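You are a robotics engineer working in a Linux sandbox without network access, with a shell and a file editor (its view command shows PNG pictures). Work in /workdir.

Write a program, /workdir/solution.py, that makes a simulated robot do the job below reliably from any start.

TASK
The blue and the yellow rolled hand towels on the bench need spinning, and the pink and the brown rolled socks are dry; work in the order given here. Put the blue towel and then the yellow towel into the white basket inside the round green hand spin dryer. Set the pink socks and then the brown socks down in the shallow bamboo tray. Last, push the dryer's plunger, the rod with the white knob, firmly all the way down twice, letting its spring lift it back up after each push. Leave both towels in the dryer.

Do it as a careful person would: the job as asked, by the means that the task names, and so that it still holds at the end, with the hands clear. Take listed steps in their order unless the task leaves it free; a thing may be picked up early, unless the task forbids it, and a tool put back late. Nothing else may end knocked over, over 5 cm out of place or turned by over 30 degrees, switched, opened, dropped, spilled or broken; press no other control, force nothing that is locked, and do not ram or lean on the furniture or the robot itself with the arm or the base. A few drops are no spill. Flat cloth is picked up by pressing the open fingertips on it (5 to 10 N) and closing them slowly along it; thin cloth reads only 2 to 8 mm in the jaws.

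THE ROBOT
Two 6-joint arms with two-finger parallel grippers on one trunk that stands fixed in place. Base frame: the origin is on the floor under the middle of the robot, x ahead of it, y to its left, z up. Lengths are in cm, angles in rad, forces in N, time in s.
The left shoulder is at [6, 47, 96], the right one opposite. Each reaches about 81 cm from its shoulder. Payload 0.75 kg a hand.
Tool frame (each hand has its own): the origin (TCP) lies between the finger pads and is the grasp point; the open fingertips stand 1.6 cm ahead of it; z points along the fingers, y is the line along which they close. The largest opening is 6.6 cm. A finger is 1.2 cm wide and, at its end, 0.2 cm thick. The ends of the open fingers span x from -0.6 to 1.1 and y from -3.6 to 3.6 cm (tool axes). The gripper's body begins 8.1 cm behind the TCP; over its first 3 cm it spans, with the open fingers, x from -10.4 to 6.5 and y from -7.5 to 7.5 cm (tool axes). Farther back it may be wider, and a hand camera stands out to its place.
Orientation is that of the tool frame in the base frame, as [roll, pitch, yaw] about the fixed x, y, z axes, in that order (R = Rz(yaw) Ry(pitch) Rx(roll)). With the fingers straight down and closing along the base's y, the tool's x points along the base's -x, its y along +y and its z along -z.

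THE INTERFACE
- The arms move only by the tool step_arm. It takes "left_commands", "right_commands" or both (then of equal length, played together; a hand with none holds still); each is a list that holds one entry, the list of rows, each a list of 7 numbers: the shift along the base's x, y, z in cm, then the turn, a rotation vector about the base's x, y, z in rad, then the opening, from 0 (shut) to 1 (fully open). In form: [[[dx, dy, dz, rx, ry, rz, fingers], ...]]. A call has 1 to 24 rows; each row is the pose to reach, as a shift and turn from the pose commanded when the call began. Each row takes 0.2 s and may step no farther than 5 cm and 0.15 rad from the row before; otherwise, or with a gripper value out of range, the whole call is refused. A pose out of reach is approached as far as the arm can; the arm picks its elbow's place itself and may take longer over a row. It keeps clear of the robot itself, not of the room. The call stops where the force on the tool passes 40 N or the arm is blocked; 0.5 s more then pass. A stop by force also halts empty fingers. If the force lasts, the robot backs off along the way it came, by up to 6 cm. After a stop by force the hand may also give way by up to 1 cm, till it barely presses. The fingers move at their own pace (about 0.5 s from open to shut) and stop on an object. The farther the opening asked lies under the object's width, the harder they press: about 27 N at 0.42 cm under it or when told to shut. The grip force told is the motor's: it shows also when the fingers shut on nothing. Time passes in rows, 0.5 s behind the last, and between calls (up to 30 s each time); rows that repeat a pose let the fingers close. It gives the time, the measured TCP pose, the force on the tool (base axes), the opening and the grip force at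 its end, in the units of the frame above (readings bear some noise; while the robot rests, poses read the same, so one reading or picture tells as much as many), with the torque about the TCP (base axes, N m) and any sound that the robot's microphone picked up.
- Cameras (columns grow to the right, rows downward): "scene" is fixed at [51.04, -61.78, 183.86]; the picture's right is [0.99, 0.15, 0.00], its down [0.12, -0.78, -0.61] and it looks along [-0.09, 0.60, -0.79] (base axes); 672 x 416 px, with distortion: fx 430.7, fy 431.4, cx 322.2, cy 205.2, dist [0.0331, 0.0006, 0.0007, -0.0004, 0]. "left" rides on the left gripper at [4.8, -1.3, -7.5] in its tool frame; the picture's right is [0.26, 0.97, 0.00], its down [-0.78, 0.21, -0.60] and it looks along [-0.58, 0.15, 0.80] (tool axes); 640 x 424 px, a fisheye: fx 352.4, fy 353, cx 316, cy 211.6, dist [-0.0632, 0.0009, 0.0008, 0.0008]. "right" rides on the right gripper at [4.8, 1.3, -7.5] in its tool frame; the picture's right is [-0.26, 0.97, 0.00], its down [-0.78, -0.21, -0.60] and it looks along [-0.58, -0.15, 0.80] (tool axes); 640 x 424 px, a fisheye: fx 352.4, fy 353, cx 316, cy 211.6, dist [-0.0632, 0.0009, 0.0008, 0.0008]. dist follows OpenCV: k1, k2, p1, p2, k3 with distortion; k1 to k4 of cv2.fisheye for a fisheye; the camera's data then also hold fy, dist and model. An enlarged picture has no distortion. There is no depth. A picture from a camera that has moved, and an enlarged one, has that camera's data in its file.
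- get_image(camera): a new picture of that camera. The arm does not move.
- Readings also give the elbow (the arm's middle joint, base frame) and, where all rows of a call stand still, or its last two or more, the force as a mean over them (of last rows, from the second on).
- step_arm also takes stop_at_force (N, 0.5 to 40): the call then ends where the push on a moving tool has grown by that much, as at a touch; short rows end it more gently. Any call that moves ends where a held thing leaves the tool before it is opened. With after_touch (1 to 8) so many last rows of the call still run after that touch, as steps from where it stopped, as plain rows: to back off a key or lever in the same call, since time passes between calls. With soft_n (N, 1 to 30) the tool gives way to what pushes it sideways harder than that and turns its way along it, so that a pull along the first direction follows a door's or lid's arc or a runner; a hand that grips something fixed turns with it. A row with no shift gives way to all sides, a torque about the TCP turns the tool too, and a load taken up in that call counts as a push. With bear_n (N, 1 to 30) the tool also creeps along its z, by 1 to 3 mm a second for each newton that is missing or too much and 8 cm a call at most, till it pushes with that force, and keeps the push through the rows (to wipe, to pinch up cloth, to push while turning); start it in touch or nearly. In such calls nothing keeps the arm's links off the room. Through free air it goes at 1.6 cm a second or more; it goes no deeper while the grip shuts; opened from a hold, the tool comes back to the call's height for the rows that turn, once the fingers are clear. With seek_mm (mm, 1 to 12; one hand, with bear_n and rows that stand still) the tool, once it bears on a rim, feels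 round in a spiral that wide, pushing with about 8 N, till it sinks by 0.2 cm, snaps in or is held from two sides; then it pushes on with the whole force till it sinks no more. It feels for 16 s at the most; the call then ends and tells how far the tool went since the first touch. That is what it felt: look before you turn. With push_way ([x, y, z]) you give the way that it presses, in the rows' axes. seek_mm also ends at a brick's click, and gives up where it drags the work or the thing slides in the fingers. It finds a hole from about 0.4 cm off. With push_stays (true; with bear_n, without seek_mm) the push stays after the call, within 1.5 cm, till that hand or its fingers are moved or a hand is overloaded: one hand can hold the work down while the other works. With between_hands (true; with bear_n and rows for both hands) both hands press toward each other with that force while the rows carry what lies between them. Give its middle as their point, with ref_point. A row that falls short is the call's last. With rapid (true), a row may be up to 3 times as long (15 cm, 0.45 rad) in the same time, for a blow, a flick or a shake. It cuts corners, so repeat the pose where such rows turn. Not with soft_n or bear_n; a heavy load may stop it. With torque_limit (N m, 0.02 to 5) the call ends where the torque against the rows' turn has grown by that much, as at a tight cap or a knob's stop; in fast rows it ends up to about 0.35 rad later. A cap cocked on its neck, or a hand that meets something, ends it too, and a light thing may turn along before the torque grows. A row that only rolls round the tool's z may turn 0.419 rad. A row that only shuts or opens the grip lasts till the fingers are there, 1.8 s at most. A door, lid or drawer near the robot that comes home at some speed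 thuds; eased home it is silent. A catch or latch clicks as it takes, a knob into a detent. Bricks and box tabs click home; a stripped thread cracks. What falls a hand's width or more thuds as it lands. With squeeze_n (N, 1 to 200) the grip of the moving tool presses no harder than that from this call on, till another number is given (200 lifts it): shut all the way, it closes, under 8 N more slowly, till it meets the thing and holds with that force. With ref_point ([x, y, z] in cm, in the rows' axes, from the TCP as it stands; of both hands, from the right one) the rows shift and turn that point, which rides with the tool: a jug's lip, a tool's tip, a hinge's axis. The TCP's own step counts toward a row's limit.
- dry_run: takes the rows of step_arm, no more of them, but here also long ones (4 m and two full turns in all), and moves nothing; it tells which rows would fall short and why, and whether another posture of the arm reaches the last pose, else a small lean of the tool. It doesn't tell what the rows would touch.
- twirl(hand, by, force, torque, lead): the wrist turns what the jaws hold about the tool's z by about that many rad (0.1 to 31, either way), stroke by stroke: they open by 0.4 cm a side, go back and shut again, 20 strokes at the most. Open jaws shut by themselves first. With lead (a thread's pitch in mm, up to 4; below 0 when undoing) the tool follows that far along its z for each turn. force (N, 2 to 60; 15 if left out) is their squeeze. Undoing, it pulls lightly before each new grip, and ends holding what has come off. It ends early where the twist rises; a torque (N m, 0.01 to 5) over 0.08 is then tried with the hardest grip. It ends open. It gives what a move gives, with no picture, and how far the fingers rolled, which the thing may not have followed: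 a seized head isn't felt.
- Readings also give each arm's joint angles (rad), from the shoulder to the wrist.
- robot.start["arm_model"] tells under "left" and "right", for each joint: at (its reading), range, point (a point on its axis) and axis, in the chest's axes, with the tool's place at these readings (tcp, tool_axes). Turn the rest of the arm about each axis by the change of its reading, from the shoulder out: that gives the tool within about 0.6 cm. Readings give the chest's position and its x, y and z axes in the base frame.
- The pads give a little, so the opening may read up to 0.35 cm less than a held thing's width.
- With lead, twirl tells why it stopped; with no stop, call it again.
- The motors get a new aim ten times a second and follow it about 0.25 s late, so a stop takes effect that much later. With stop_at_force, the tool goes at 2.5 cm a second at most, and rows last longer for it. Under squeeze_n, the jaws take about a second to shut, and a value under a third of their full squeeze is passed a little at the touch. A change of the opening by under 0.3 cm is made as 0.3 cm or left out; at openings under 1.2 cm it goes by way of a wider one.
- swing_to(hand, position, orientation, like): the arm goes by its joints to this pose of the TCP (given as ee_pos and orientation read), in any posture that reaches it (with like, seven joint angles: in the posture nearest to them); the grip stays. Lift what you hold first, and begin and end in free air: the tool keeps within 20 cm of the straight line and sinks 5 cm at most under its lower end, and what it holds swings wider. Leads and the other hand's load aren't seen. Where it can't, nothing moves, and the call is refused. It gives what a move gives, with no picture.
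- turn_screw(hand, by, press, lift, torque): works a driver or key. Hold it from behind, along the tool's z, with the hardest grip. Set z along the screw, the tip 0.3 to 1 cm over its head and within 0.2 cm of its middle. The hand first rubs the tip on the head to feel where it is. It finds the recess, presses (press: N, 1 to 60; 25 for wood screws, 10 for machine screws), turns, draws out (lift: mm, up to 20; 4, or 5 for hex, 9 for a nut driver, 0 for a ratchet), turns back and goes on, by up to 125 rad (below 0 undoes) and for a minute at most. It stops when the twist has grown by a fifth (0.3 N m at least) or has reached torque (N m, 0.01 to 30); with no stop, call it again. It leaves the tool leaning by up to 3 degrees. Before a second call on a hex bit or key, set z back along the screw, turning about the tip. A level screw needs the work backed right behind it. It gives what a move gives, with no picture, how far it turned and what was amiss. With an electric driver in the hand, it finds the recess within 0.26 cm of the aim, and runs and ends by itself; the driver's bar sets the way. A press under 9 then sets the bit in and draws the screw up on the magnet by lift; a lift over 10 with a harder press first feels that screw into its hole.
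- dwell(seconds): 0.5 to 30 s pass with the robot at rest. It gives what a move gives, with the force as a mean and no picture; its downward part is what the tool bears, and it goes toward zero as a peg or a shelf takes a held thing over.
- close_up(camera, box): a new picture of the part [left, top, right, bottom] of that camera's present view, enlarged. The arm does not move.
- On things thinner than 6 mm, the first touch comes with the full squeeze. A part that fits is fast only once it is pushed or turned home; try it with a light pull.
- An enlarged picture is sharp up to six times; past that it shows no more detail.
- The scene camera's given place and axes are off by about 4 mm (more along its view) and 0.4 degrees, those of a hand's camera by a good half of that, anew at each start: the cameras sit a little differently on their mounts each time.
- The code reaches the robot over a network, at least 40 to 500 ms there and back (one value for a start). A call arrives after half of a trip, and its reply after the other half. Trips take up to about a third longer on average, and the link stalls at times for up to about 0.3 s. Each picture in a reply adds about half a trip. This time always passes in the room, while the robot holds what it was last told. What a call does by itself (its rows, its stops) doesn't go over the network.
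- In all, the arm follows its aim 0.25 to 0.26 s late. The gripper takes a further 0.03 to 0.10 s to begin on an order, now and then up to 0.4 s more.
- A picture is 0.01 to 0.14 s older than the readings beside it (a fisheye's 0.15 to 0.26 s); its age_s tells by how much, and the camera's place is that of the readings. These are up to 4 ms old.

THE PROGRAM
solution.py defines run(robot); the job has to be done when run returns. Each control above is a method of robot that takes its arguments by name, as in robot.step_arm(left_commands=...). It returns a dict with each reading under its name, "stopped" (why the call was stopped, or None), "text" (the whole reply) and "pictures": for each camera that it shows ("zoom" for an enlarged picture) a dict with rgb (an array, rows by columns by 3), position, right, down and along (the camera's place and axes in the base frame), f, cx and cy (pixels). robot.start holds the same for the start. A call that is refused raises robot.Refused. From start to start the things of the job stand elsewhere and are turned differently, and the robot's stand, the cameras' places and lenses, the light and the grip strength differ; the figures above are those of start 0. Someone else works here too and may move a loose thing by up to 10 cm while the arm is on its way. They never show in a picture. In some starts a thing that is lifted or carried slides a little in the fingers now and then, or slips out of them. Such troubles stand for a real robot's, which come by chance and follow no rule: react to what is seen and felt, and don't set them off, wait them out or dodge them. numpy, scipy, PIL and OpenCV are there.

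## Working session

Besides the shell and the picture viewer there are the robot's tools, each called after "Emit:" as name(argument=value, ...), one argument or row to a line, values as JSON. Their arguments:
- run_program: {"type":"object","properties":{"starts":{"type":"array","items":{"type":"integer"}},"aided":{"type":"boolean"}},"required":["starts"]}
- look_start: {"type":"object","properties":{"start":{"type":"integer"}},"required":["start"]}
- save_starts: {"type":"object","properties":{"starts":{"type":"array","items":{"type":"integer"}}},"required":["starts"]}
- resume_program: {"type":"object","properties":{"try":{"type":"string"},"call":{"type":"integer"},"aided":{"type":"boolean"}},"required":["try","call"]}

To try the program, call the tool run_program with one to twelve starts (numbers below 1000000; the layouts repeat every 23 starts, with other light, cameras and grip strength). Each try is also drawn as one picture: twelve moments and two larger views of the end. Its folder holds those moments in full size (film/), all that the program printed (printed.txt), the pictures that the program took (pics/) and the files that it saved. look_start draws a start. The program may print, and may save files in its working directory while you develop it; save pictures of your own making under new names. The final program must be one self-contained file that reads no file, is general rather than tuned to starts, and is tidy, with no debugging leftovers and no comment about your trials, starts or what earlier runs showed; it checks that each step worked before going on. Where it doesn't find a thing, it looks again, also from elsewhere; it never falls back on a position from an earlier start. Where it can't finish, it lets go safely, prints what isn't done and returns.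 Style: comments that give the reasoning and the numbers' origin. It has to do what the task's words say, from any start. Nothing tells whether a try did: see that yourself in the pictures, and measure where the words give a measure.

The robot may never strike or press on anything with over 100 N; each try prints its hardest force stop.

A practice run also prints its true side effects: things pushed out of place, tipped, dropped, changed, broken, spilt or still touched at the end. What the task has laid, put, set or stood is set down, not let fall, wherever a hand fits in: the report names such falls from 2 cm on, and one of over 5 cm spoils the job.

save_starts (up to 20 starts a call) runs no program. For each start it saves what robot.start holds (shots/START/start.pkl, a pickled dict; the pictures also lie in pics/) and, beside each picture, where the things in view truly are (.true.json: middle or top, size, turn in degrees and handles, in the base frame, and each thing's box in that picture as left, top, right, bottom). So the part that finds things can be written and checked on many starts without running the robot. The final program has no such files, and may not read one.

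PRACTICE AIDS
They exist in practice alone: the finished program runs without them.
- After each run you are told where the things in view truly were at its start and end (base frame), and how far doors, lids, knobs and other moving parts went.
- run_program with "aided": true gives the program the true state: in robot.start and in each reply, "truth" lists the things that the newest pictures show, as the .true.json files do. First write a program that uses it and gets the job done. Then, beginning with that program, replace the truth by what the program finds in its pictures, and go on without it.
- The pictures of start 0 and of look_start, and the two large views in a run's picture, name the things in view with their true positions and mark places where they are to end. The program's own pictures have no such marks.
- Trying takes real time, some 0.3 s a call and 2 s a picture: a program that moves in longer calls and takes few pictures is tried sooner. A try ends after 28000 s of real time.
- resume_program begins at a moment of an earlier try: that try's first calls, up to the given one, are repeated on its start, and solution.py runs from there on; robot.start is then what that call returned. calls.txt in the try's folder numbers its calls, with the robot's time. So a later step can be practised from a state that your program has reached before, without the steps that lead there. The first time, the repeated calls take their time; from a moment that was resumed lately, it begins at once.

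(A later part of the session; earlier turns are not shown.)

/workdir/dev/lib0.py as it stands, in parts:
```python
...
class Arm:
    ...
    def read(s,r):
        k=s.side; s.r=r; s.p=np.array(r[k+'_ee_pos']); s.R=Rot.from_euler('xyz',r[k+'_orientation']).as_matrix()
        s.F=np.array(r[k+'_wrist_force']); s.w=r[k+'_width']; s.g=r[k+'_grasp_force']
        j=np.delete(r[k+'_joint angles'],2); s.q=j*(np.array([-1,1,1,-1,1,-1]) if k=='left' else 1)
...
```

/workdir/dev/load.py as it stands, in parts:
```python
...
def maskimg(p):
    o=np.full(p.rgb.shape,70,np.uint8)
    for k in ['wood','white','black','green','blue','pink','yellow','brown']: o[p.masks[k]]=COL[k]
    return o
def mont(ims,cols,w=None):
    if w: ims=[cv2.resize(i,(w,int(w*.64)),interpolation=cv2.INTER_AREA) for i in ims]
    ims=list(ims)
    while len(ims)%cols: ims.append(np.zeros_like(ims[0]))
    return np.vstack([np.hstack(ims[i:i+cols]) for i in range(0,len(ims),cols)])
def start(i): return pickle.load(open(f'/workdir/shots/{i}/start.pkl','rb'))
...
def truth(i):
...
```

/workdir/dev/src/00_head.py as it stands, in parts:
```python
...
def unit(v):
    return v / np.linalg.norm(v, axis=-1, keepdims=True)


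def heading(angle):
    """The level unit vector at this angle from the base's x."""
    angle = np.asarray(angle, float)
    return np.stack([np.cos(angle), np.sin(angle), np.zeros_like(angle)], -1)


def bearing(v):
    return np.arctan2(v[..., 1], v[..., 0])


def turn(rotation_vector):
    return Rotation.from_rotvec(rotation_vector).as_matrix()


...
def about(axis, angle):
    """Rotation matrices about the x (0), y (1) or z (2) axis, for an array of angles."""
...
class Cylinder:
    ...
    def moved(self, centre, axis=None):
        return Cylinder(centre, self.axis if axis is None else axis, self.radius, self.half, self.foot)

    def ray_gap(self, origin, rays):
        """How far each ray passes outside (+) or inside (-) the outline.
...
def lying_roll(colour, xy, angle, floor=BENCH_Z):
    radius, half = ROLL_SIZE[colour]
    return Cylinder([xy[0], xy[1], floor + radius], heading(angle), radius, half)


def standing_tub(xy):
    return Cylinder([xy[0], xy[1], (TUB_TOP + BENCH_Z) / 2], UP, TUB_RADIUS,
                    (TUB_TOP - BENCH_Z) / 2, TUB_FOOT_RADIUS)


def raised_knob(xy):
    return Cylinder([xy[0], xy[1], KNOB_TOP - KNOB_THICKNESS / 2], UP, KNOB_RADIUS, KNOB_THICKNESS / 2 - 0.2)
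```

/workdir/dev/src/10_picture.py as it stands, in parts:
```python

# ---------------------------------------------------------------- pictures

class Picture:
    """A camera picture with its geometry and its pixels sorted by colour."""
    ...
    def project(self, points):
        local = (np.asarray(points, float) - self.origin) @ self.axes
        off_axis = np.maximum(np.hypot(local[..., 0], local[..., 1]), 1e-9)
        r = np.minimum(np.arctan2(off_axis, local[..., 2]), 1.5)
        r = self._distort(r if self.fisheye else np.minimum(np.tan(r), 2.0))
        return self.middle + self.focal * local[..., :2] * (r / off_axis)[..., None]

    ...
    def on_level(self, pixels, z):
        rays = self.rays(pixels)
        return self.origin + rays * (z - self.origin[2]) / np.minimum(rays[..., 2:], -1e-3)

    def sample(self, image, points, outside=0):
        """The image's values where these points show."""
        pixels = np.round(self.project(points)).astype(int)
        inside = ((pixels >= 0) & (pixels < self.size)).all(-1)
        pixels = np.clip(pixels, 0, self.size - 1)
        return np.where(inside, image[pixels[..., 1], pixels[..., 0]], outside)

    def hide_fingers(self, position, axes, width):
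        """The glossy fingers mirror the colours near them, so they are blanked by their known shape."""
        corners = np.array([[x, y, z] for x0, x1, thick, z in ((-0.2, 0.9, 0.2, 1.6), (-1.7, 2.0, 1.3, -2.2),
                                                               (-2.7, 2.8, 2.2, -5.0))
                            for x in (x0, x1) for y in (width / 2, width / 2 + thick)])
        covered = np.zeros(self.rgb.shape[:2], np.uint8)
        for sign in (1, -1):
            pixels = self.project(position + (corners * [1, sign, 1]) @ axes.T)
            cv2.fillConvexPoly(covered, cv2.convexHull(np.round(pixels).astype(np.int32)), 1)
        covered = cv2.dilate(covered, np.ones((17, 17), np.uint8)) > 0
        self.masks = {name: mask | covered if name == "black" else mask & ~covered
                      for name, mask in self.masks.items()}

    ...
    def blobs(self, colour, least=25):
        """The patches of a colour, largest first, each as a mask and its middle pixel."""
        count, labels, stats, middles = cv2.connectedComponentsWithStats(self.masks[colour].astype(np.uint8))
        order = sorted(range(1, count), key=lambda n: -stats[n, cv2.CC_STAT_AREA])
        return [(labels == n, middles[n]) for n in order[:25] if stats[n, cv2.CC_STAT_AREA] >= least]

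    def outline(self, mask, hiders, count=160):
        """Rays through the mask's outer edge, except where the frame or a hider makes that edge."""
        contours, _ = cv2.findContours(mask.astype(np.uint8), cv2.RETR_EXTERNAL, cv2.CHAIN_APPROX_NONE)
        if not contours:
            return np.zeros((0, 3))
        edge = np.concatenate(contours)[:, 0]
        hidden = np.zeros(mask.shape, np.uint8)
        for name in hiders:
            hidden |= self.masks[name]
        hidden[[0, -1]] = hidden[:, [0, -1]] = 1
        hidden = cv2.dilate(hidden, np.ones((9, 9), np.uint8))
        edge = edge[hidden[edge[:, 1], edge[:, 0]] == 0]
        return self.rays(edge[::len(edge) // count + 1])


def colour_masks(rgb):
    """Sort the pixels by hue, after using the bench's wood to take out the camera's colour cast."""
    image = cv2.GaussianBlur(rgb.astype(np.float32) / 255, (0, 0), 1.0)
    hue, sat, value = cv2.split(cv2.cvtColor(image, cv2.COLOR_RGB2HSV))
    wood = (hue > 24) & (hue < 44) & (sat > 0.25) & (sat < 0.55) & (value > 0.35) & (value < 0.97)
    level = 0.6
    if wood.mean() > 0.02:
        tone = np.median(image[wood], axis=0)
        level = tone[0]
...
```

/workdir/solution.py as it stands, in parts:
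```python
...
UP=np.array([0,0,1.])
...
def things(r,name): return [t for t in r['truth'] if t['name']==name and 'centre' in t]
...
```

View /workdir/dev/a.png

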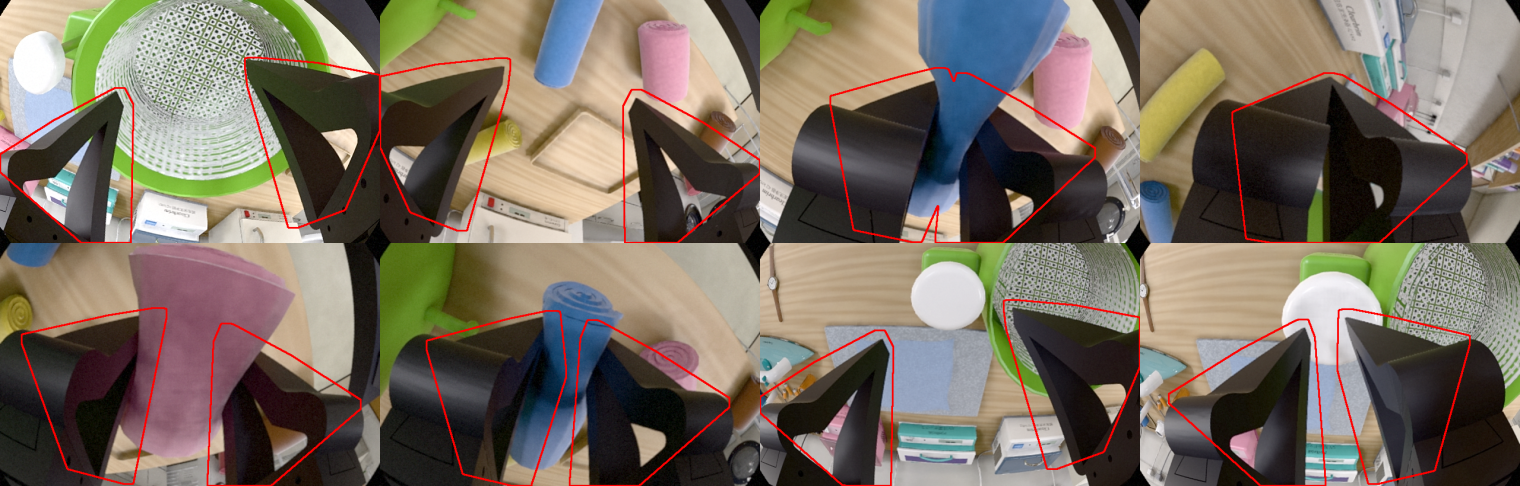

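```bash
cd /workdir/dev; sed -i 's/(-2.7, 2.8, 2.2, -5.0))/(-2.7, 3.0, 2.2, -5.0), (-2.7, 2.8, 2.2, -6.6))/' src/10_picture.py
cat > src/20_find.py <<'E'

# ---------------------------------------------------------------- finding things

# The part of the bench that the arms can reach: least and greatest x and y.
WORK_AREA = np.array([[18.0, -65.0], [80.0, 60.0]])


def in_work_area(point):
    return bool(((point[:2] > WORK_AREA[0]) & (point[:2] < WORK_AREA[1])).all())


def robust_fit(residuals, guess, scales=(1.0, 0.3, 0.12)):
    """Least squares that trusts far-off points less and less; gives the values and the cost left."""
    for scale in scales:
        result = least_squares(residuals, guess, loss="cauchy", f_scale=scale, max_nfev=25)
        guess = result.x
    return guess, result.cost


def hiders_of(colour):
    """What may stand in front of a thing and cut its outline short."""
    return ["black"] if colour == "green" else [c for c in ("black", "green", *ROLL_SIZE) if c != colour]


def outline_shares(picture, body, mask):
    """Of the body's outline: the share that shows the mask, and the share that shows bare bench.
    Third, the share of the mask that spills over the outline."""
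    toward = unit(body.centre - picture.origin)
    first = unit(np.cross(toward, [0.1, 0.7, 0.7]))
    grid = np.linspace(-1.3, 1.3, 40) * np.hypot(body.radius, body.half)
    points = (body.centre + grid[:, None, None] * first + grid[:, None] * np.cross(toward, first)).reshape(-1, 3)
    points = points[body.ray_gap(picture.origin, unit(points - picture.origin)) < -0.25]
    pixels = np.argwhere(mask)[:, ::-1]
    spill = body.ray_gap(picture.origin, picture.rays(pixels[::len(pixels) // 300 + 1])) > 0.5
    if not len(points):
        return 0.0, 1.0, 1.0
    return picture.sample(mask, points).mean(), picture.sample(picture.masks["wood"], points).mean(), spill.mean()


def find_tub(picture):
    """The tub, as the upright cylinder whose outline fits a green patch; None if no patch fits."""
    best, best_share = None, 0.2
    for mask, middle in picture.blobs("green", 800)[:4]:
        guess = picture.on_level(middle, (TUB_TOP + BENCH_Z) / 2)
        # The hull passes over the basket where the thin rim around it is not seen whole.
        hull = np.zeros(mask.shape, np.uint8)
        cv2.fillConvexPoly(hull, cv2.convexHull(np.argwhere(mask)[:, ::-1].astype(np.int32)), 1)
        rays = picture.outline(mask, hiders_of("green"), 400, skip=cv2.erode(hull, np.ones((25, 25), np.uint8)))
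        if len(rays) < 40 or not in_work_area(guess):
            continue
        xy, _ = robust_fit(lambda p: standing_tub(p).ray_gap(picture.origin, rays), guess[:2], (3, 1, 0.3))
        tub = standing_tub(xy)
        seen, bare, spill = outline_shares(picture, tub, mask)
        if seen > best_share and bare < 0.1 and spill < 0.35:
            best, best_share = tub, seen
    return best


def ring(centre, radius, z, count=48):
    return np.array([centre[0], centre[1], z]) + radius * heading(np.arange(count) * 2 * np.pi / count)


def find_plunger(picture, tub):
    """The plunger's bearing from the tub's axis, and how well the picture agrees with it (0 to 1)."""
    masks = picture.masks
    light = cv2.GaussianBlur(picture.rgb.astype(np.float32), (0, 0), 1.0)
    square = np.array([[a, b, z] for a in (-3.1, 0, 3.1) for b in (-3.1, 0, 3.1)
                       for z in (BENCH_Z + 1, 90, 94, HOUSING_TOP - 1)])

    def agreement(angle):
        foot = np.append(tub.centre[:2], 0) + PLUNGER_OFFSET * heading(angle)
        top = np.concatenate([ring(foot, r, KNOB_TOP - 0.5, 24) for r in (0.8, 1.7, 2.5)])
        plain = np.stack([picture.sample(light[..., c], top) for c in range(3)], -1)
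        # The knob is white and even, unlike the basket, and has an edge, unlike the floor.
        white = picture.sample(masks["white"], top).mean() / (1 + (plain.std(0).mean() / 25) ** 2)
        knob, near = raised_knob(foot), ring(foot, 3.7, KNOB_TOP - 1)
        near = near[knob.ray_gap(picture.origin, unit(near - picture.origin)) > 0.3]
        around = np.stack([picture.sample(light[..., c], near) for c in range(3)], -1)
        edge = np.minimum(np.abs(around - np.median(plain, 0)).max(1) / 20, 1).mean()
        block = foot + square @ about(2, angle).T
        free = tub.ray_gap(picture.origin, unit(block - picture.origin)) > 0.5
        green = picture.sample(masks["green"], block[free]).sum() - picture.sample(masks["wood"], block[free]).sum()
        return white * (0.5 + 0.5 * edge) + 0.5 * green / len(block)

    angles = np.radians(np.arange(0, 360, 2.0))
    scores = np.array([agreement(a) for a in angles])
    angles = angles[scores.argmax()] + np.radians(np.arange(-10, 10.1, 0.5))
    scores = np.array([agreement(a) for a in angles])
    return np.average(angles, weights=np.maximum(scores - scores.max() + 0.08, 0)), scores.max()


def floor_under(picture, pixel, tub):
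    """The floor that a roll at this pixel lies on: the basket's if it shows through the tub's mouth."""
    at_rim = picture.on_level(pixel, TUB_TOP)
    inside = picture.origin[2] > TUB_TOP and np.linalg.norm((at_rim - tub.centre)[:2]) < TUB_RADIUS
    return BASKET_FLOOR if inside else BENCH_Z


def find_roll(picture, colour, tub):
    """The lying roll whose outline best fits a patch of this colour, and the share of it in view."""
    best, best_share, best_score = None, 0.0, 0.08
    for mask, middle in picture.blobs(colour, 60):
        floor = floor_under(picture, middle, tub)
        guess = picture.on_level(middle, floor + ROLL_SIZE[colour][0])
        # A roll shows 55 square cm at most.
        area = mask.sum() * np.linalg.norm(guess - picture.origin) ** 2 / picture.focal.prod()
        if not in_work_area(guess) or not 5 < area < 110:
            continue
        rays = picture.outline(mask, hiders_of(colour), 100)
        if len(rays) < 15:
            continue
        for angle in np.arange(4) * np.pi / 4:
            # The last value lets the height give a little, for a camera whose aim is not yet known well.
            def residuals(p):
                return np.concatenate([lying_roll(colour, p, p[2], floor + p[3]).ray_gap(picture.origin, rays),
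                                       np.full(8, 0.05 * p[3]), 0.003 * (p[:2] - guess[:2])])
            p, cost = robust_fit(residuals, [guess[0], guess[1], angle, 0.0], (1.0, 0.2))
            seen, bare, spill = outline_shares(picture, lying_roll(colour, p, p[2], floor + p[3]), mask)
            score = seen - 1.5 * bare - 2 * spill - 3 * cost / len(rays)
            if score > best_score and abs(p[3]) < 5:
                # Back to its floor along the line of sight.
                centre = lying_roll(colour, p, p[2], floor + p[3]).centre
                xy = picture.on_level(picture.project(centre), floor + ROLL_SIZE[colour][0])
                best, best_share, best_score = lying_roll(colour, xy, p[2], floor), seen, score
    return best, best_share


def find_tray(picture, middle, span, step=0.25):
    """The tray's x, y and angle within a square of the bench, and the strength of its edges.

    The tray has the bench's colour, so it is found by its four walls: the picture is laid flat
    at the height of their top and of their foot, and a rectangle is slid over the edges in both.
    """
    grey = np.log(cv2.GaussianBlur(picture.rgb.astype(np.float32).mean(2), (0, 0), 0.7) + 10)
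    other = np.any([m for name, m in picture.masks.items() if name != "wood"], axis=0)
    other = cv2.dilate(other.astype(np.uint8), np.ones((5, 5), np.uint8))
    line = np.arange(-span, span + step / 2, step)
    grid = np.stack(np.meshgrid(line, line), -1)

    def flat(image, z, border):
        points = np.concatenate([middle[:2] + grid, np.full(grid.shape[:2] + (1,), z)], -1)
        pixels = picture.project(points).astype(np.float32)
        return cv2.remap(image, pixels, None, cv2.INTER_LINEAR, borderValue=border)

    levels = [(flat(grey, z, 0), flat(other, z, 1)) for z in (TRAY_TOP, BENCH_Z + 0.2)]
    wood = flat(picture.masks["wood"].astype(np.float32), BENCH_Z, 0)
    centre = (len(line) - 1) / 2
    half = np.round((TRAY_HALF - 0.3) / step).astype(int)

    def best_at(angle):
        warp = cv2.getRotationMatrix2D((centre, centre), np.degrees(angle), 1)

        def turned(image, border=0):
            return cv2.warpAffine(image, warp, image.shape, borderValue=border)

        walls = []
        for across in (0, 1):
            strength = 0
            for image, blank in levels:
                slope = cv2.Sobel(turned(image), cv2.CV_32F, 1 - across, across) / (8 * step)
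                slope[cv2.dilate(turned(blank, 1), np.ones((3, 3), np.uint8)) > 0] = 0
                length = (3, 2 * half[1] - 7) if across == 0 else (2 * half[0] - 7, 3)
                strength = strength + np.sqrt(cv2.blur(np.minimum(np.abs(slope), 0.5), length).clip(0))
            walls += [np.roll(strength, sign * half[across], 1 - across) for sign in (1, -1)]
        score = np.prod(walls, axis=0) ** 0.25
        score[cv2.blur(turned(wood), tuple(2 * half)) < 0.3] = 0
        score[:half[1]] = score[-half[1]:] = score[:, :half[0]] = score[:, -half[0]:] = 0
        row, column = np.unravel_index(score.argmax(), score.shape)
        xy = middle[:2] + about(2, angle)[:2, :2] @ [line[column], line[row]]
        return score.max(), xy[0], xy[1], angle

    angle = max(best_at(a) for a in np.radians(np.arange(0, 180, 4.0)))[3]
    strength, *pose = max(best_at(angle + a) for a in np.radians(np.arange(-3, 3.1, 1.0)))
    return np.array(pose), strength

E
python3 - <<'E'
s=open('src/10_picture.py').read()
s=s.replace("def outline(self, mask, hiders, count=160):","def outline(self, mask, hiders, count, skip=None):")
s=s.replace("        edge = edge[hidden[edge[:, 1], edge[:, 0]] == 0]","        if skip is not None:\n            hidden |= skip\n        edge = edge[hidden[edge[:, 1], edge[:, 0]] == 0]")
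open('src/10_picture.py','w').write(s)
E
cat > t6.py <<'E'
from load import *
import time,sys
wrap=lambda a,m=180:(np.degrees(a)+m/2)%m-m/2
for i in range(int(sys.argv[1]),int(sys.argv[2])):
    t0=time.time(); p=Picture(start(i)['pictures']['scene']); T=truth(i); tub=find_tub(p)
    if tub is None: print(i,'NO TUB'); continue
    o=f'{i:2d} tub{(tub.centre-T["tub"].centre)[:2].round(1)}'
    b,sc=find_plunger(p,tub); o+=f' pl{wrap(b-bearing(T["knob"].centre-T["tub"].centre),360):.0f}/{sc:.2f}'
    tr,sc=find_tray(p,np.array([50,15.]),45,.35); o+=f' tray{(tr[:2]-T["tray"][:2]).round(1)}{wrap(tr[2]-np.pi/2):.0f}/{sc:.2f}'
    for c in ROLL_SIZE:
        r,sh=find_roll(p,c,tub)
        o+=f' {c[:2]}'+('-' if r is None else f'{(r.centre-T[c].centre)[:2].round(1)}{wrap(bearing(r.axis)-bearing(T[c].axis)):.0f}/{sh:.1f}')
    print(o.replace('  ',' ').replace('[ ','[').replace(' ]',']'),f'{time.time()-t0:.0f}s',flush=True)
E
export OMP_NUM_THREADS=1; python3 t6.py 0 20 > o1.txt & python3 t6.py 20 40 > o2.txt; wait; cat o1.txt o2.txt
```

```text
 0 tub[-0.9 0.1] pl-0/1.14 tray[-0.1 -0.1]-1/1.00 bl- ye[-1.  0.3]1/0.5 pi[-1.  0.6]1/1.0 br[-1.1 0.1]1/1.0 1s
 1 tub[-0.4 -1.5] pl-1/0.79 tray[0.4 -1.8]0/1.13 bl[-0.3 -1.3]1/1.0 ye[-1.2 -1.1]-0/0.9 pi[-0.5 -0.9]-2/1.0 br[-0.2 -0.9]-1/1.0 1s
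 2 tub[-0.5 0.1] pl0/1.25 tray[-0.1 -0.]0/1.20 bl- ye- pi[-0.2 0.3]2/1.0 br[0.1 -0.1]-2/1.0 1s
 3 tub[0.6 -0.3] pl0/0.90 tray[1.5 -0.9]0/1.03 bl[0.8 -0.3]0/1.0 ye[0.7 -0.5]0/1.0 pi[0.5 -0.4]-1/1.0 br[0.6 -0.5]0/1.0 1s
 4 tub[-0.3 -0.5] pl-1/0.96 tray[-0.8 -0.7]0/1.00 bl- ye[-0.2 -0.3]-1/1.0 pi[-0.2 -0.3]0/1.0 br- 1s
 5 tub[-0.8 -0.6] pl-21/0.86 tray[-0.5 -0.4]0/0.98 bl[-0.7 -0.6]0/1.0 ye[-0.8 -0.7]-0/1.0 pi[-0.8 -0.8]-1/1.0 br[-1. -0.5]-4/1.0 1s
 6 tub[-0.5 0.8] pl0/1.17 tray[-0.1 1.4]0/1.09 bl[0. 1.6]3/0.3 ye[-0.5 1.8]-1/1.0 pi[-0.4 2.2]2/1.0 br[-0.2 1.7]1/1.0 1s
 7 tub[-0.5 -1.1] pl-85/0.80 tray[0.2 -0.6]0/1.05 bl[-0.4 -1.]0/1.0 ye[-0.5 -1.]1/1.0 pi[-0.8 -0.8]-1/1.0 br[-0.2 -0.7]4/1.0 1s
 8 tub[0.1 0.2] pl-41/0.81 tray[1. -0.4]0/1.16 bl- ye[0.7 -0.1]-1/1.0 pi[-0.  0.4]-0/1.0 br[0.7 0.3]-2/1.0 1s
 9 tub[-0.3 -2.] pl-71/0.78 tray[-0.1 -1.9]0/0.96 bl[-0.3 -1.8]-0/1.0 ye[-0.4 -2.]1/1.0 pi[-0.4 -1.7]-0/1.0 br[0. -1.7]1/1.0 1s
10 tub[0. 0.5] pl1/0.99 tray[0.3 0.4]0/1.17 bl- ye[0.5 0.4]0/0.8 pi[0.2 0.7]2/1.0 br- 1s
11 tub[0.3 -1.1] pl-1/0.90 tray[0.2 -1.]0/1.18 bl- ye[0.1 -0.6]-1/1.0 pi[-0. -0.9]1/1.0 br[0. -0.9]1/1.0 1s
12 tub[-0.5 -0.4] pl-1/0.86 tray[1.2 -0.2]-3/0.92 bl[-0.1 -0.3]-0/1.0 ye[-0.2 -0.5]0/1.0 pi[-0.4 -0.1]-1/1.0 br[-0.1 -0.1]-2/1.0 1s
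13 tub[0.2 0.5] pl-1/1.20 tray[-0.1 0.1]0/0.98 bl[0.4 0.]0/0.4 ye[0.1 0.5]-1/1.0 pi[0.3 1.]-1/1.0 br[0.4 0.2]-1/1.0 1s
14 tub[-1. -2.8] pl-2/0.79 tray[-0.5 -1.8]0/0.92 bl- ye[-1. -2.4]1/1.0 pi[-0.9 -2.]0/1.0 br[-1. -2.1]-1/1.0 1s
15 tub[-0.9 -1.] pl1/1.23 tray[-0.8 -1.5]0/1.15 bl- ye- pi- br[-0.8 -1.6]2/1.0 1s
16 tub[-0.  0.1] pl-1/0.92 tray[0.7 -0.5]0/1.04 bl- ye[-0.2 -0.1]-0/1.0 pi[-0.1 0.1]-1/1.0 br[-0. -0.]1/1.0 1s
17 tub[0.3 0.3] pl-0/1.09 tray[0.7 0.]0/1.00 bl[0.4 0.1]4/0.6 ye[0.4 0.6]-0/1.0 pi[0.5 0.3]1/1.0 br- 1s
18 tub[0.2 -0.1] pl1/0.82 tray[0.5 -0.5]0/1.07 bl- ye[-0.7 -0.5]0/0.9 pi[0.3 -0.1]-0/1.0 br[0.5 -0.]-1/1.0 1s
19 tub[-0.6 -0.9] pl0/1.40 tray[-0.5 -1.2]0/1.24 bl[-0.4 -0.9]2/1.0 ye[-0.4 -0.7]2/0.9 pi[-0.7 -0.8]2/1.0 br[-0.5 -1.]2/1.0 1s
20 tub[-1.1 -0.3] pl-1/1.00 tray[-0.2 -0.1]0/0.90 bl[-1. -0.5]-0/1.0 ye[-0.8 -0.4]0/1.0 pi[-0.9 -0.6]1/1.0 br[-0.7 -0.4]1/1.0 1s
21 tub[-0.3 -0.1] pl-2/1.13 tray[0.4 -0.7]0/1.14 bl[-0.2 1.4]-16/0.7 ye[0. -0.]-1/1.0 pi[-0.4 -0.1]2/1.0 br[0.2 -0.3]4/1.0 1s
22 tub[-0.4 0.3] pl-0/0.87 tray[0.8 -0.]0/1.04 bl- ye[-0.2 0.1]0/1.0 pi[0.2 0.4]-0/1.0 br[0.1 0.3]-0/1.0 1s
23 tub[1.4 -0.5] pl-2/0.91 tray[1. -0.8]0/1.14 bl[1. -0.4]0/1.0 ye[1.2 -0.4]0/1.0 pi[1. -0.3]0/1.0 br[1. -0.2]2/1.0 1s
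24 tub[-0.1 -0.2] pl-1/0.95 tray[0.1 -0.4]0/1.09 bl- ye[0.3 0.]-0/1.0 pi[0.1 0.1]-1/1.0 br[0. 0.1]-0/1.0 1s
25 tub[-0.4 -3.2] pl-64/0.89 tray[0.6 -1.4]0/0.94 bl[-0.2 -2.3]-1/1.0 ye[0.4 -3.1]-1/1.0 pi[-0.2 -2.]-1/1.0 br[0.1 -1.9]-1/1.0 1s
26 tub[-0.6 1.3] pl-72/0.78 tray[1.1 -0.2]0/0.97 bl[0.3 0.8]1/1.0 ye[-0.1 0.4]-1/1.0 pi[0. 0.6]-1/1.0 br[0.3 0.4]1/1.0 1s
27 tub[-0.5 0.5] pl1/1.05 tray[-0.8 0.3]0/1.02 bl- ye- pi[-0.3 0.6]-1/1.0 br- 1s
28 tub[-0. -1.] pl-1/0.86 tray[0.2 -0.4]0/0.77 bl- ye[0. -0.8]-0/1.0 pi[-0. -0.6]-2/1.0 br[-0. -0.4]-0/1.0 1s
29 tub[-0.3 0.1] pl-1/0.92 tray[-0.8 -0.]0/0.98 bl- ye[-0.4 0.1]-1/1.0 pi[-0.3 0.2]1/1.0 br[-0.3 -0.2]2/1.0 1s
30 tub[0.4 -0.9] pl0/0.81 tray[-0.2 -1.3]0/0.89 bl[0.1 -0.7]0/1.0 ye[1.6 -0.7]1/0.9 pi[0.2 -0.5]0/1.0 br[-0.1 -0.5]1/1.0 1s
31 tub[-0.3 -0.6] pl0/1.27 tray[-0.1 -1.1]0/1.14 bl[-0.1 -0.7]1/0.9 ye[-0.5 0.5]-0/0.9 pi[0. -0.6]2/0.9 br[-0.2 -0.9]6/1.0 1s
32 NO TUB
33 tub[-0.6 0.] pl-1/1.05 tray[-1.1 -0.6]0/1.12 bl[-0.4 -0.2]-0/1.0 ye[-0.5 -0.2]-0/0.9 pi[-0.4 -0.3]0/1.0 br[-0.4 -0.6]-2/1.0 1s
34 tub[0.5 -0.4] pl-1/0.95 tray[0.5 -1.]0/1.05 bl- ye[0.3 -0.5]-1/1.0 pi[0.2 -0.4]0/1.0 br[0. -0.5]1/1.0 2s
35 tub[0.1 0.3] pl-0/0.91 tray[-0.4 -0.]0/1.04 bl[-0.  0.3]0/1.0 ye[0.1 0.4]1/1.0 pi[-0.2 0.4]1/1.0 br[-0.3 0.3]-1/1.0 1s
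36 tub[-0. -0.1] pl2/1.19 tray[0.3 -0.6]0/1.22 bl- ye[0.1 0.]-1/1.0 pi[0.3 0.2]-1/1.0 br[0.6 -0.6]-2/1.0 1s
37 tub[0.5 0.1] pl-0/1.25 tray[0.9 -0.1]0/1.24 bl- ye[-0.2 0.1]1/0.9 pi[0.7 0.2]4/1.0 br[0.9 -0.]1/1.0 1s
38 tub[0.2 -3.1] pl-2/0.32 tray[-0.8 0.3]0/1.19 bl[-1.  0.2]1/0.9 ye[-1.2 0.7]-0/1.0 pi[-1.  0.4]0/1.0 br[-1.  0.4]5/1.0 1s
39 tub[-0.6 -0.7] pl-0/1.07 tray[0.3 -1.2]0/1.04 bl[-0.7 -0.6]1/0.6 ye[-0.7 -0.5]-0/0.6 pi[-1.3 -0.3]3/1.0 br[-0.6 -1.3]-2/0.8 1s
```

```bash
cd /workdir/dev; cat > t7.py <<'E'
from load import *
ims=[]
for i in (32,38,25,26):
    p=Picture(start(i)['pictures']['scene']); print(p.origin); ims+=[p.rgb[...,::-1],maskimg(p)]
cv2.imwrite('a.png',mont(ims,4,400))
P=np.array([start(i)['pictures']['scene']['position'] for i in range(40)]); print(P.min(0),P.max(0))
E
python3 t7.py
```

```text
[ 17.03 -81.75 215.16]
[ 79.31 -76.95 164.78]
[ 58.6   77.15 162.28]
[ 90.25  66.76 165.14]
[-13.82 -81.75 158.61] [ 95.53  87.54 217.81]
```

View /workdir/dev/a.png

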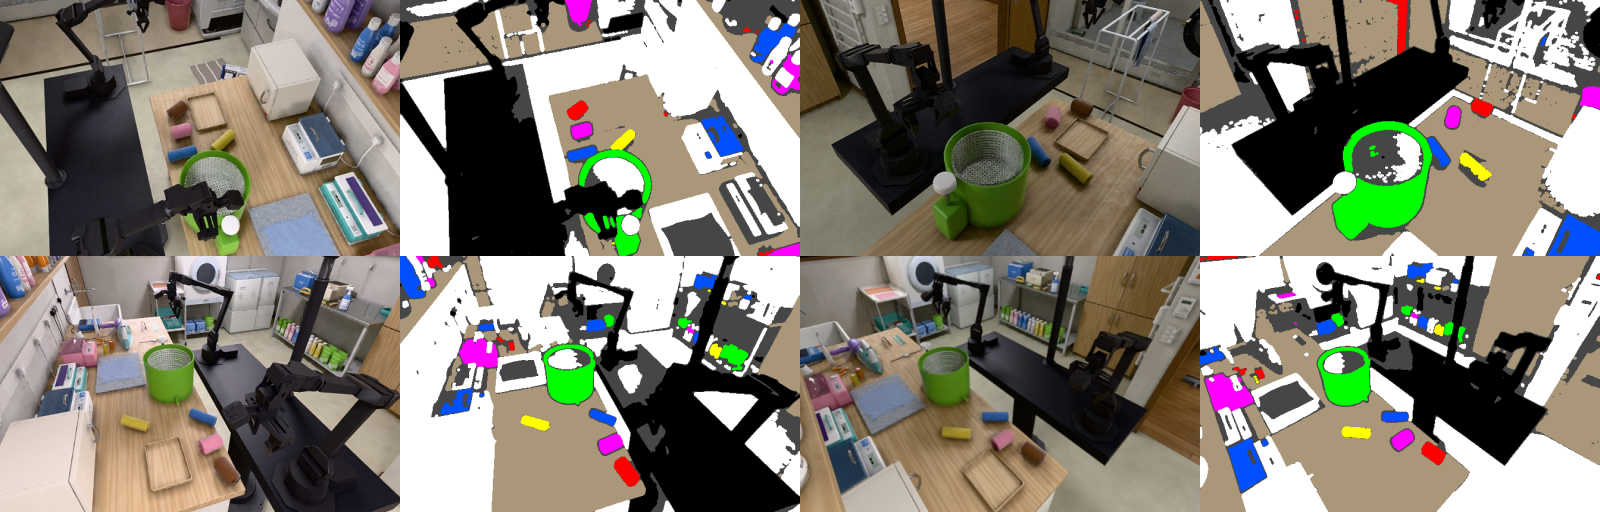

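```bash
cd /workdir
cd dev; python3 - <<'E'
s=open('src/10_picture.py').read()
a=s.index('    def outline(self'); b=s.index('def colour_masks')
s=s[:a]+'''    def outline(self, mask, hiders, inside, count=100):
        """Rays through the mask's edges that face away from the point `inside`,
        except where the picture's frame or a hider makes that edge."""
        contours, _ = cv2.findContours(mask.astype(np.uint8), cv2.RETR_EXTERNAL, cv2.CHAIN_APPROX_NONE)
        if not contours:
            return np.zeros((0, 3))
        edge = np.concatenate(contours)[:, 0]
        hidden = np.any([self.masks[name] for name in hiders], axis=0).astype(np.uint8)
        hidden[[0, -1]] = hidden[:, [0, -1]] = 1
        hidden = cv2.dilate(hidden, np.ones((9, 9), np.uint8))
        beyond = np.round(edge + 4 * unit(edge - self.project(inside) + 1e-6)).astype(int).clip(0, self.size - 1)
        edge = edge[(hidden[edge[:, 1], edge[:, 0]] == 0) & ~mask[beyond[:, 1], beyond[:, 0]]]
        return self.rays(edge[::len(edge) // count + 1])


'''+s[b:]
open('src/10_picture.py','w').write(s)
s=open('src/20_find.py').read()
a=s.index('def robust_fit'); b=s.index('def hiders_of')
s=s[:a]+'''def soften(residuals, scale):
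    """Cauchy's loss in the form of a residual: what lies far beyond `scale` hardly pulls any more."""
    return scale * np.sign(residuals) * np.sqrt(np.log1p((residuals / scale) ** 2))


def robust_fit(residuals, guess, scales):
    """Least squares that trusts far-off points less from one scale to the next; gives the values and the cost."""
    for scale in scales:
        result = least_squares(residuals, guess, args=(scale,), max_nfev=25)
        guess = result.x
    return guess, result.cost


'''+s[b:]
a=s.index('def find_tub'); b=s.index('def find_tray')
s=s[:a]+'''def tub_outline(picture, tub, within):
    rays = picture.outline(picture.masks["green"], hiders_of("green"), tub.centre + UP * tub.half / 2, 500)
    return rays[np.abs(tub.ray_gap(picture.origin, rays)) < within]


def find_tub(picture):
    """The upright cylinder whose outline best fits a green patch, and the share of that outline that is met."""
    best, best_share = None, 0.25
    for mask, middle in picture.blobs("green", 500)[:4]:
        for height in (TUB_TOP, (TUB_TOP + BENCH_Z) / 2):
            tub = standing_tub(picture.on_level(middle, height))
            for within, scales in ((12, (4, 1.5)), (3, (1, 0.3))):
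                rays = tub_outline(picture, tub, within)
                if len(rays) < 30 or not in_work_area(tub.centre):
                    break
                tub = standing_tub(robust_fit(lambda p, s: soften(standing_tub(p).ray_gap(picture.origin, rays), s),
                                              tub.centre[:2], scales)[0])
            else:
                # The share is counted in sectors around the line of sight.
                met = picture.project(picture.origin + tub_outline(picture, tub, 0.5)) - picture.project(tub.centre)
                share = len(np.unique(np.floor(bearing(met) / np.pi * 18))) / 36
                seen, bare, _ = outline_shares(picture, tub, picture.masks["green"])
                if share > best_share and seen > 0.15 and bare < 0.1:
                    best, best_share = tub, share
    return best, best_share


def knob_agreement(picture, tops):
    """For each place of the knob's top, 0 to 1: is there an even white disc with an edge all round?"""
    image = cv2.GaussianBlur(picture.rgb.astype(np.float32), (0, 0), 1.0)
    spokes = heading(np.arange(32) * np.pi / 16)
    # Seen aslant, the far half of the outline is the knob's upper edge and the near half its lower one.
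    sight = unit(tops - picture.origin)
    rim = KNOB_RADIUS * spokes + 0.7 * np.clip(4 * sight @ spokes.T, -1, 1)[..., None] * UP
    middles = tops[:, None] - UP * KNOB_THICKNESS / 2

    def colours(scale):
        return np.stack([picture.sample(image[..., c], middles + scale * rim) for c in range(3)], -1)

    white = picture.sample(picture.masks["white"], middles + 0.75 * rim)
    shown = picture.sample(~picture.masks["black"], middles + 1.2 * rim)
    edge = np.minimum(np.abs(colours(0.85) - colours(1.15)).max(-1) / 30, 1)
    uneven = np.median(np.abs(colours(0.3) - colours(0.55)).max(-1), axis=1)
    return (white * shown * edge).sum(1) / np.maximum(shown.sum(1), 20) / (1 + (uneven / 12) ** 2)


def peak(places, scores, band=0.1):
    """The middle of the plateau at the top of the scores."""
    return np.average(places, axis=0, weights=np.maximum(scores - scores.max() + band, 0))


def plunger_agreement(picture, tub, angles):
    """For each bearing from the tub's axis: how well knob and housing are seen there."""
    feet = np.append(tub.centre[:2], 0) + PLUNGER_OFFSET * heading(angles)
    block = np.array([[a, b, z] for a in (-3, 0, 3) for b in (-3, 0, 3) for z in (86, 90, 94, HOUSING_TOP - 1)])
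    points = (feet[:, None] + block @ np.swapaxes(about(2, angles), 1, 2)).reshape(-1, 3)
    votes = picture.sample(picture.masks["green"].astype(float) - picture.masks["wood"], points)
    votes[tub.ray_gap(picture.origin, unit(points - picture.origin)) < 0.5] = 0
    return knob_agreement(picture, feet + UP * KNOB_TOP) + votes.reshape(len(angles), -1).mean(1)


def floor_under(picture, pixel, tub):
    """The floor that a roll at this pixel lies on: the basket's if it shows through the tub's mouth."""
    at_rim = picture.on_level(pixel, TUB_TOP)
    inside = picture.origin[2] > TUB_TOP and np.linalg.norm((at_rim - tub.centre)[:2]) < TUB_RADIUS
    return BASKET_FLOOR if inside else BENCH_Z


class Sighting:
    """A roll in one picture: where it lies, the rays through its outline, and the share of it in view."""

    def __init__(self, roll, rays, share):
        self.roll, self.rays, self.share = roll, rays, share


def find_roll(picture, colour, tub, expected=None):
    """The lying roll whose outline best fits a patch of this colour, or None."""
    best, best_score = None, 0.08
    for mask, middle in picture.blobs(colour, 60):
        floor = floor_under(picture, middle, tub)
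        guess = picture.on_level(middle, floor + ROLL_SIZE[colour][0])
        # A roll shows 55 square cm at most; the rest allows for a nearer end and for the lens.
        area = mask.sum() * np.linalg.norm(guess - picture.origin) ** 2 / picture.focal.prod()
        if not in_work_area(guess) or not 5 < area < 110:
            continue
        rays = picture.outline(mask, hiders_of(colour), guess)
        if len(rays) < 15:
            continue
        starts = [(guess[0], guess[1], angle) for angle in np.arange(4) * np.pi / 4]
        if expected is not None:
            starts.insert(0, (*expected.centre[:2], bearing(expected.axis)))
        for start in starts:
            # The faint pull toward the start only settles what hidden ends leave open.
            p, cost = robust_fit(lambda p, s: np.append(
                soften(lying_roll(colour, p, p[2], floor).ray_gap(picture.origin, rays), s), 0.03 * (p - start)[:2]),
                start, (1.0, 0.2))
            roll = lying_roll(colour, p, p[2], floor)
            seen, bare, spill = outline_shares(picture, roll, mask)
            score = seen - 1.5 * bare - 2 * spill - 3 * cost / len(rays)
            if score > best_score + 0.02:
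                best, best_score = Sighting(roll, rays, seen), score
    return best


def outline_residuals(body, origin, rays, scale):
    """An outline's misfit in standard deviations: a colour edge is good to about 1.5 pixels,
    and its points err alike, so together they count as twelve."""
    sigma = 0.04 + 0.004 * np.linalg.norm(body.centre - origin)
    return soften(body.ray_gap(origin, rays) / sigma, scale) * np.sqrt(12 / max(len(rays), 40))


def register(picture, pivot, tub, rolls, sightings, doubt):
    """How a hand's camera has to be moved and turned about `pivot` for its picture to fit the known things.

    `doubt` holds the six standard deviations of that. The sighted rolls are fitted along with it
    and returned; one that is far from its known place counts as moved and stops serving as a mark.
    """
    names = list(sightings)
    tub_rays = tub_outline(picture, tub, 1.0 + 40 * doubt[3:].max())

    def placed(p):
        return {name: sightings[name].roll.moved(sightings[name].roll.centre + [x, y, 0],
                                                 about(2, angle) @ sightings[name].roll.axis)
                for name, (x, y, angle) in zip(names, p[6:].reshape(-1, 3))}

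    def residuals(p, scale):
        rotation = turn(p[3:6])
        origin = pivot + p[:3] + rotation @ (picture.origin - pivot)
        parts = [p[:6] / doubt, 0.02 * p[6:]]
        if len(tub_rays) > 20:
            parts.append(outline_residuals(tub, origin, tub_rays @ rotation.T, scale))
        for name, roll in placed(p).items():
            parts.append(outline_residuals(roll, origin, sightings[name].rays @ rotation.T, scale))
            if name in rolls:
                parts.append(soften((roll.centre - rolls[name].centre)[:2] / 0.5, scale))
                parts.append(soften(np.cross(roll.axis, rolls[name].axis)[2:] / 0.05, scale))
        return np.concatenate(parts)

    p, _ = robust_fit(residuals, np.zeros(6 + 3 * len(names)), (10, 3, 1))
    return p[:3], p[3:6], placed(p)


def fit_held_roll(picture, colour, expected, pinch):
    """A roll in the air, from its outline away from the fingers' `pinch`, which deforms it; None if unseen."""
    rays = picture.outline(picture.masks[colour], hiders_of(colour), expected.centre, 300)
    sight = pinch - picture.origin
    rays = rays[(np.linalg.norm(np.cross(rays, sight), axis=1) > expected.radius + 1.2)
                & (np.abs(expected.ray_gap(picture.origin, rays)) < 4)]
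    if len(rays) < 30:
        return None

    def placed(p):
        return expected.moved(expected.centre + p[:3], turn(p[3:]) @ expected.axis)

    p, _ = robust_fit(lambda p, s: np.concatenate([outline_residuals(placed(p), picture.origin, rays, s),
                                                   p[:3] / 1.2, p[3:] / 0.2]), np.zeros(6), (10, 3, 1))
    return placed(p) if np.median(np.abs(placed(p).ray_gap(picture.origin, rays))) < 0.35 else None


'''+s[b:]
open('src/20_find.py','w').write(s)
s=open('t6.py').read()
s=s.replace("tub=find_tub(p)","tub,ts=find_tub(p)").replace("[:2].round(1)}'\n    b,sc=find_plunger(p,tub);","[:2].round(1)}{ts:.1f}'\n    A=np.radians(np.arange(0,360,1.)); sc=plunger_agreement(p,tub,A); b=A[sc.argmax()]; sc=sc.max();")
s=s.replace("r,sh=find_roll(p,c,tub)","r=find_roll(p,c,tub); sh=r and r.share; r=r and r.roll").replace("(r.centre-T[c].centre)","(r.centre-T[c].centre-tub.centre+T['tub'].centre)")
s=s.replace("    tr,sc=","    if len(sys.argv)>3: tr,sc=").replace("print(o.","print(o.replace('. ','.0 ').replace('.]','.0]').replace('0.','.').")
open('t6.py','w').write(s)
E
export OMP_NUM_THREADS=1; python3 t6.py 0 20 > o1.txt & python3 t6.py 20 40 > o2.txt; wait; cat o1.txt o2.txt | grep -E "TUB|[a-z]- |pl-?([3-9]|[0-9][0-9])|\[-?[1-9][^t]*ye|^38|^32" | cut -c1-140
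```

```text
 6 tub[-.5 .9].6 pl1/1.53 bl[-1.2 5.7]9/.3 ye[-.4 1.2]-1/1.0 pi[.1 1.3]2/1.0 br[.1 .8]0/1.0 1s
14 tub[-1.0 -2.8].9 pl0/.66 bl[.0 .4]3/1.0 ye[-.0  .4]1/1.0 pi[.1 .8]0/1.0 br[-.1 .7]-1/1.0 1s
17 tub[.3 .4].8 pl-1/1.51 bl[2.5 .3]5/.6 ye[.1 .2]-0/1.0 pi[.2 -.1]2/1.0 br[.5 -.1]-4/1.0 1s
19 tub[-.6 -.9].7 pl3/1.75 bl[.0 .0]4/1.0 ye[-1.0  .5]2/.9 pi[-.0  .1]1/1.0 br[.1 -.1]3/1.0 1s
20 tub[-1.1 -.4].6 pl-1/1.23 bl[-.0 -.1]-0/1.0 ye[.3 .0]0/1.0 pi[.2 -.2]2/1.0 br[.4 -.0]1/1.0 1s
23 tub[1.4 -.5].9 pl-1/.79 bl[-.5 .3]1/1.0 ye[-.2 .1]0/1.0 pi[-.4 .2]1/1.0 br[-.4 .2]2/1.0 1s
25 tub[-.4 -3.2].9 pl-78/.50 bl[.4 .6]-3/1.0 ye[.8 .2]-1/1.0 pi[.3 1.2]-1/1.0 br[.6 1.3]-2/1.0 1s
26 tub[-.6 1.3].6 pl3/.63 bl[.9 -.8]0/1.0 ye[.6 -1.0]-0/1.0 pi[.4 -.8]-2/1.0 br[1.0 -.9]1/1.0 1s
32 tub[.1 .3].7 pl-1/1.68 bl[.4 .1]-3/1.0 ye[.0 .1]-1/.9 pi[.3 .4]1/1.0 br[.5 .3]-0/1.0 1s
38 tub[-1.2 -.0].6 pl0/1.69 bl[-.2 .3]1/.8 ye[-.4 .8]-0/.9 pi[.2 .5]0/1.0 br[.1 .4]4/1.0 1s
```

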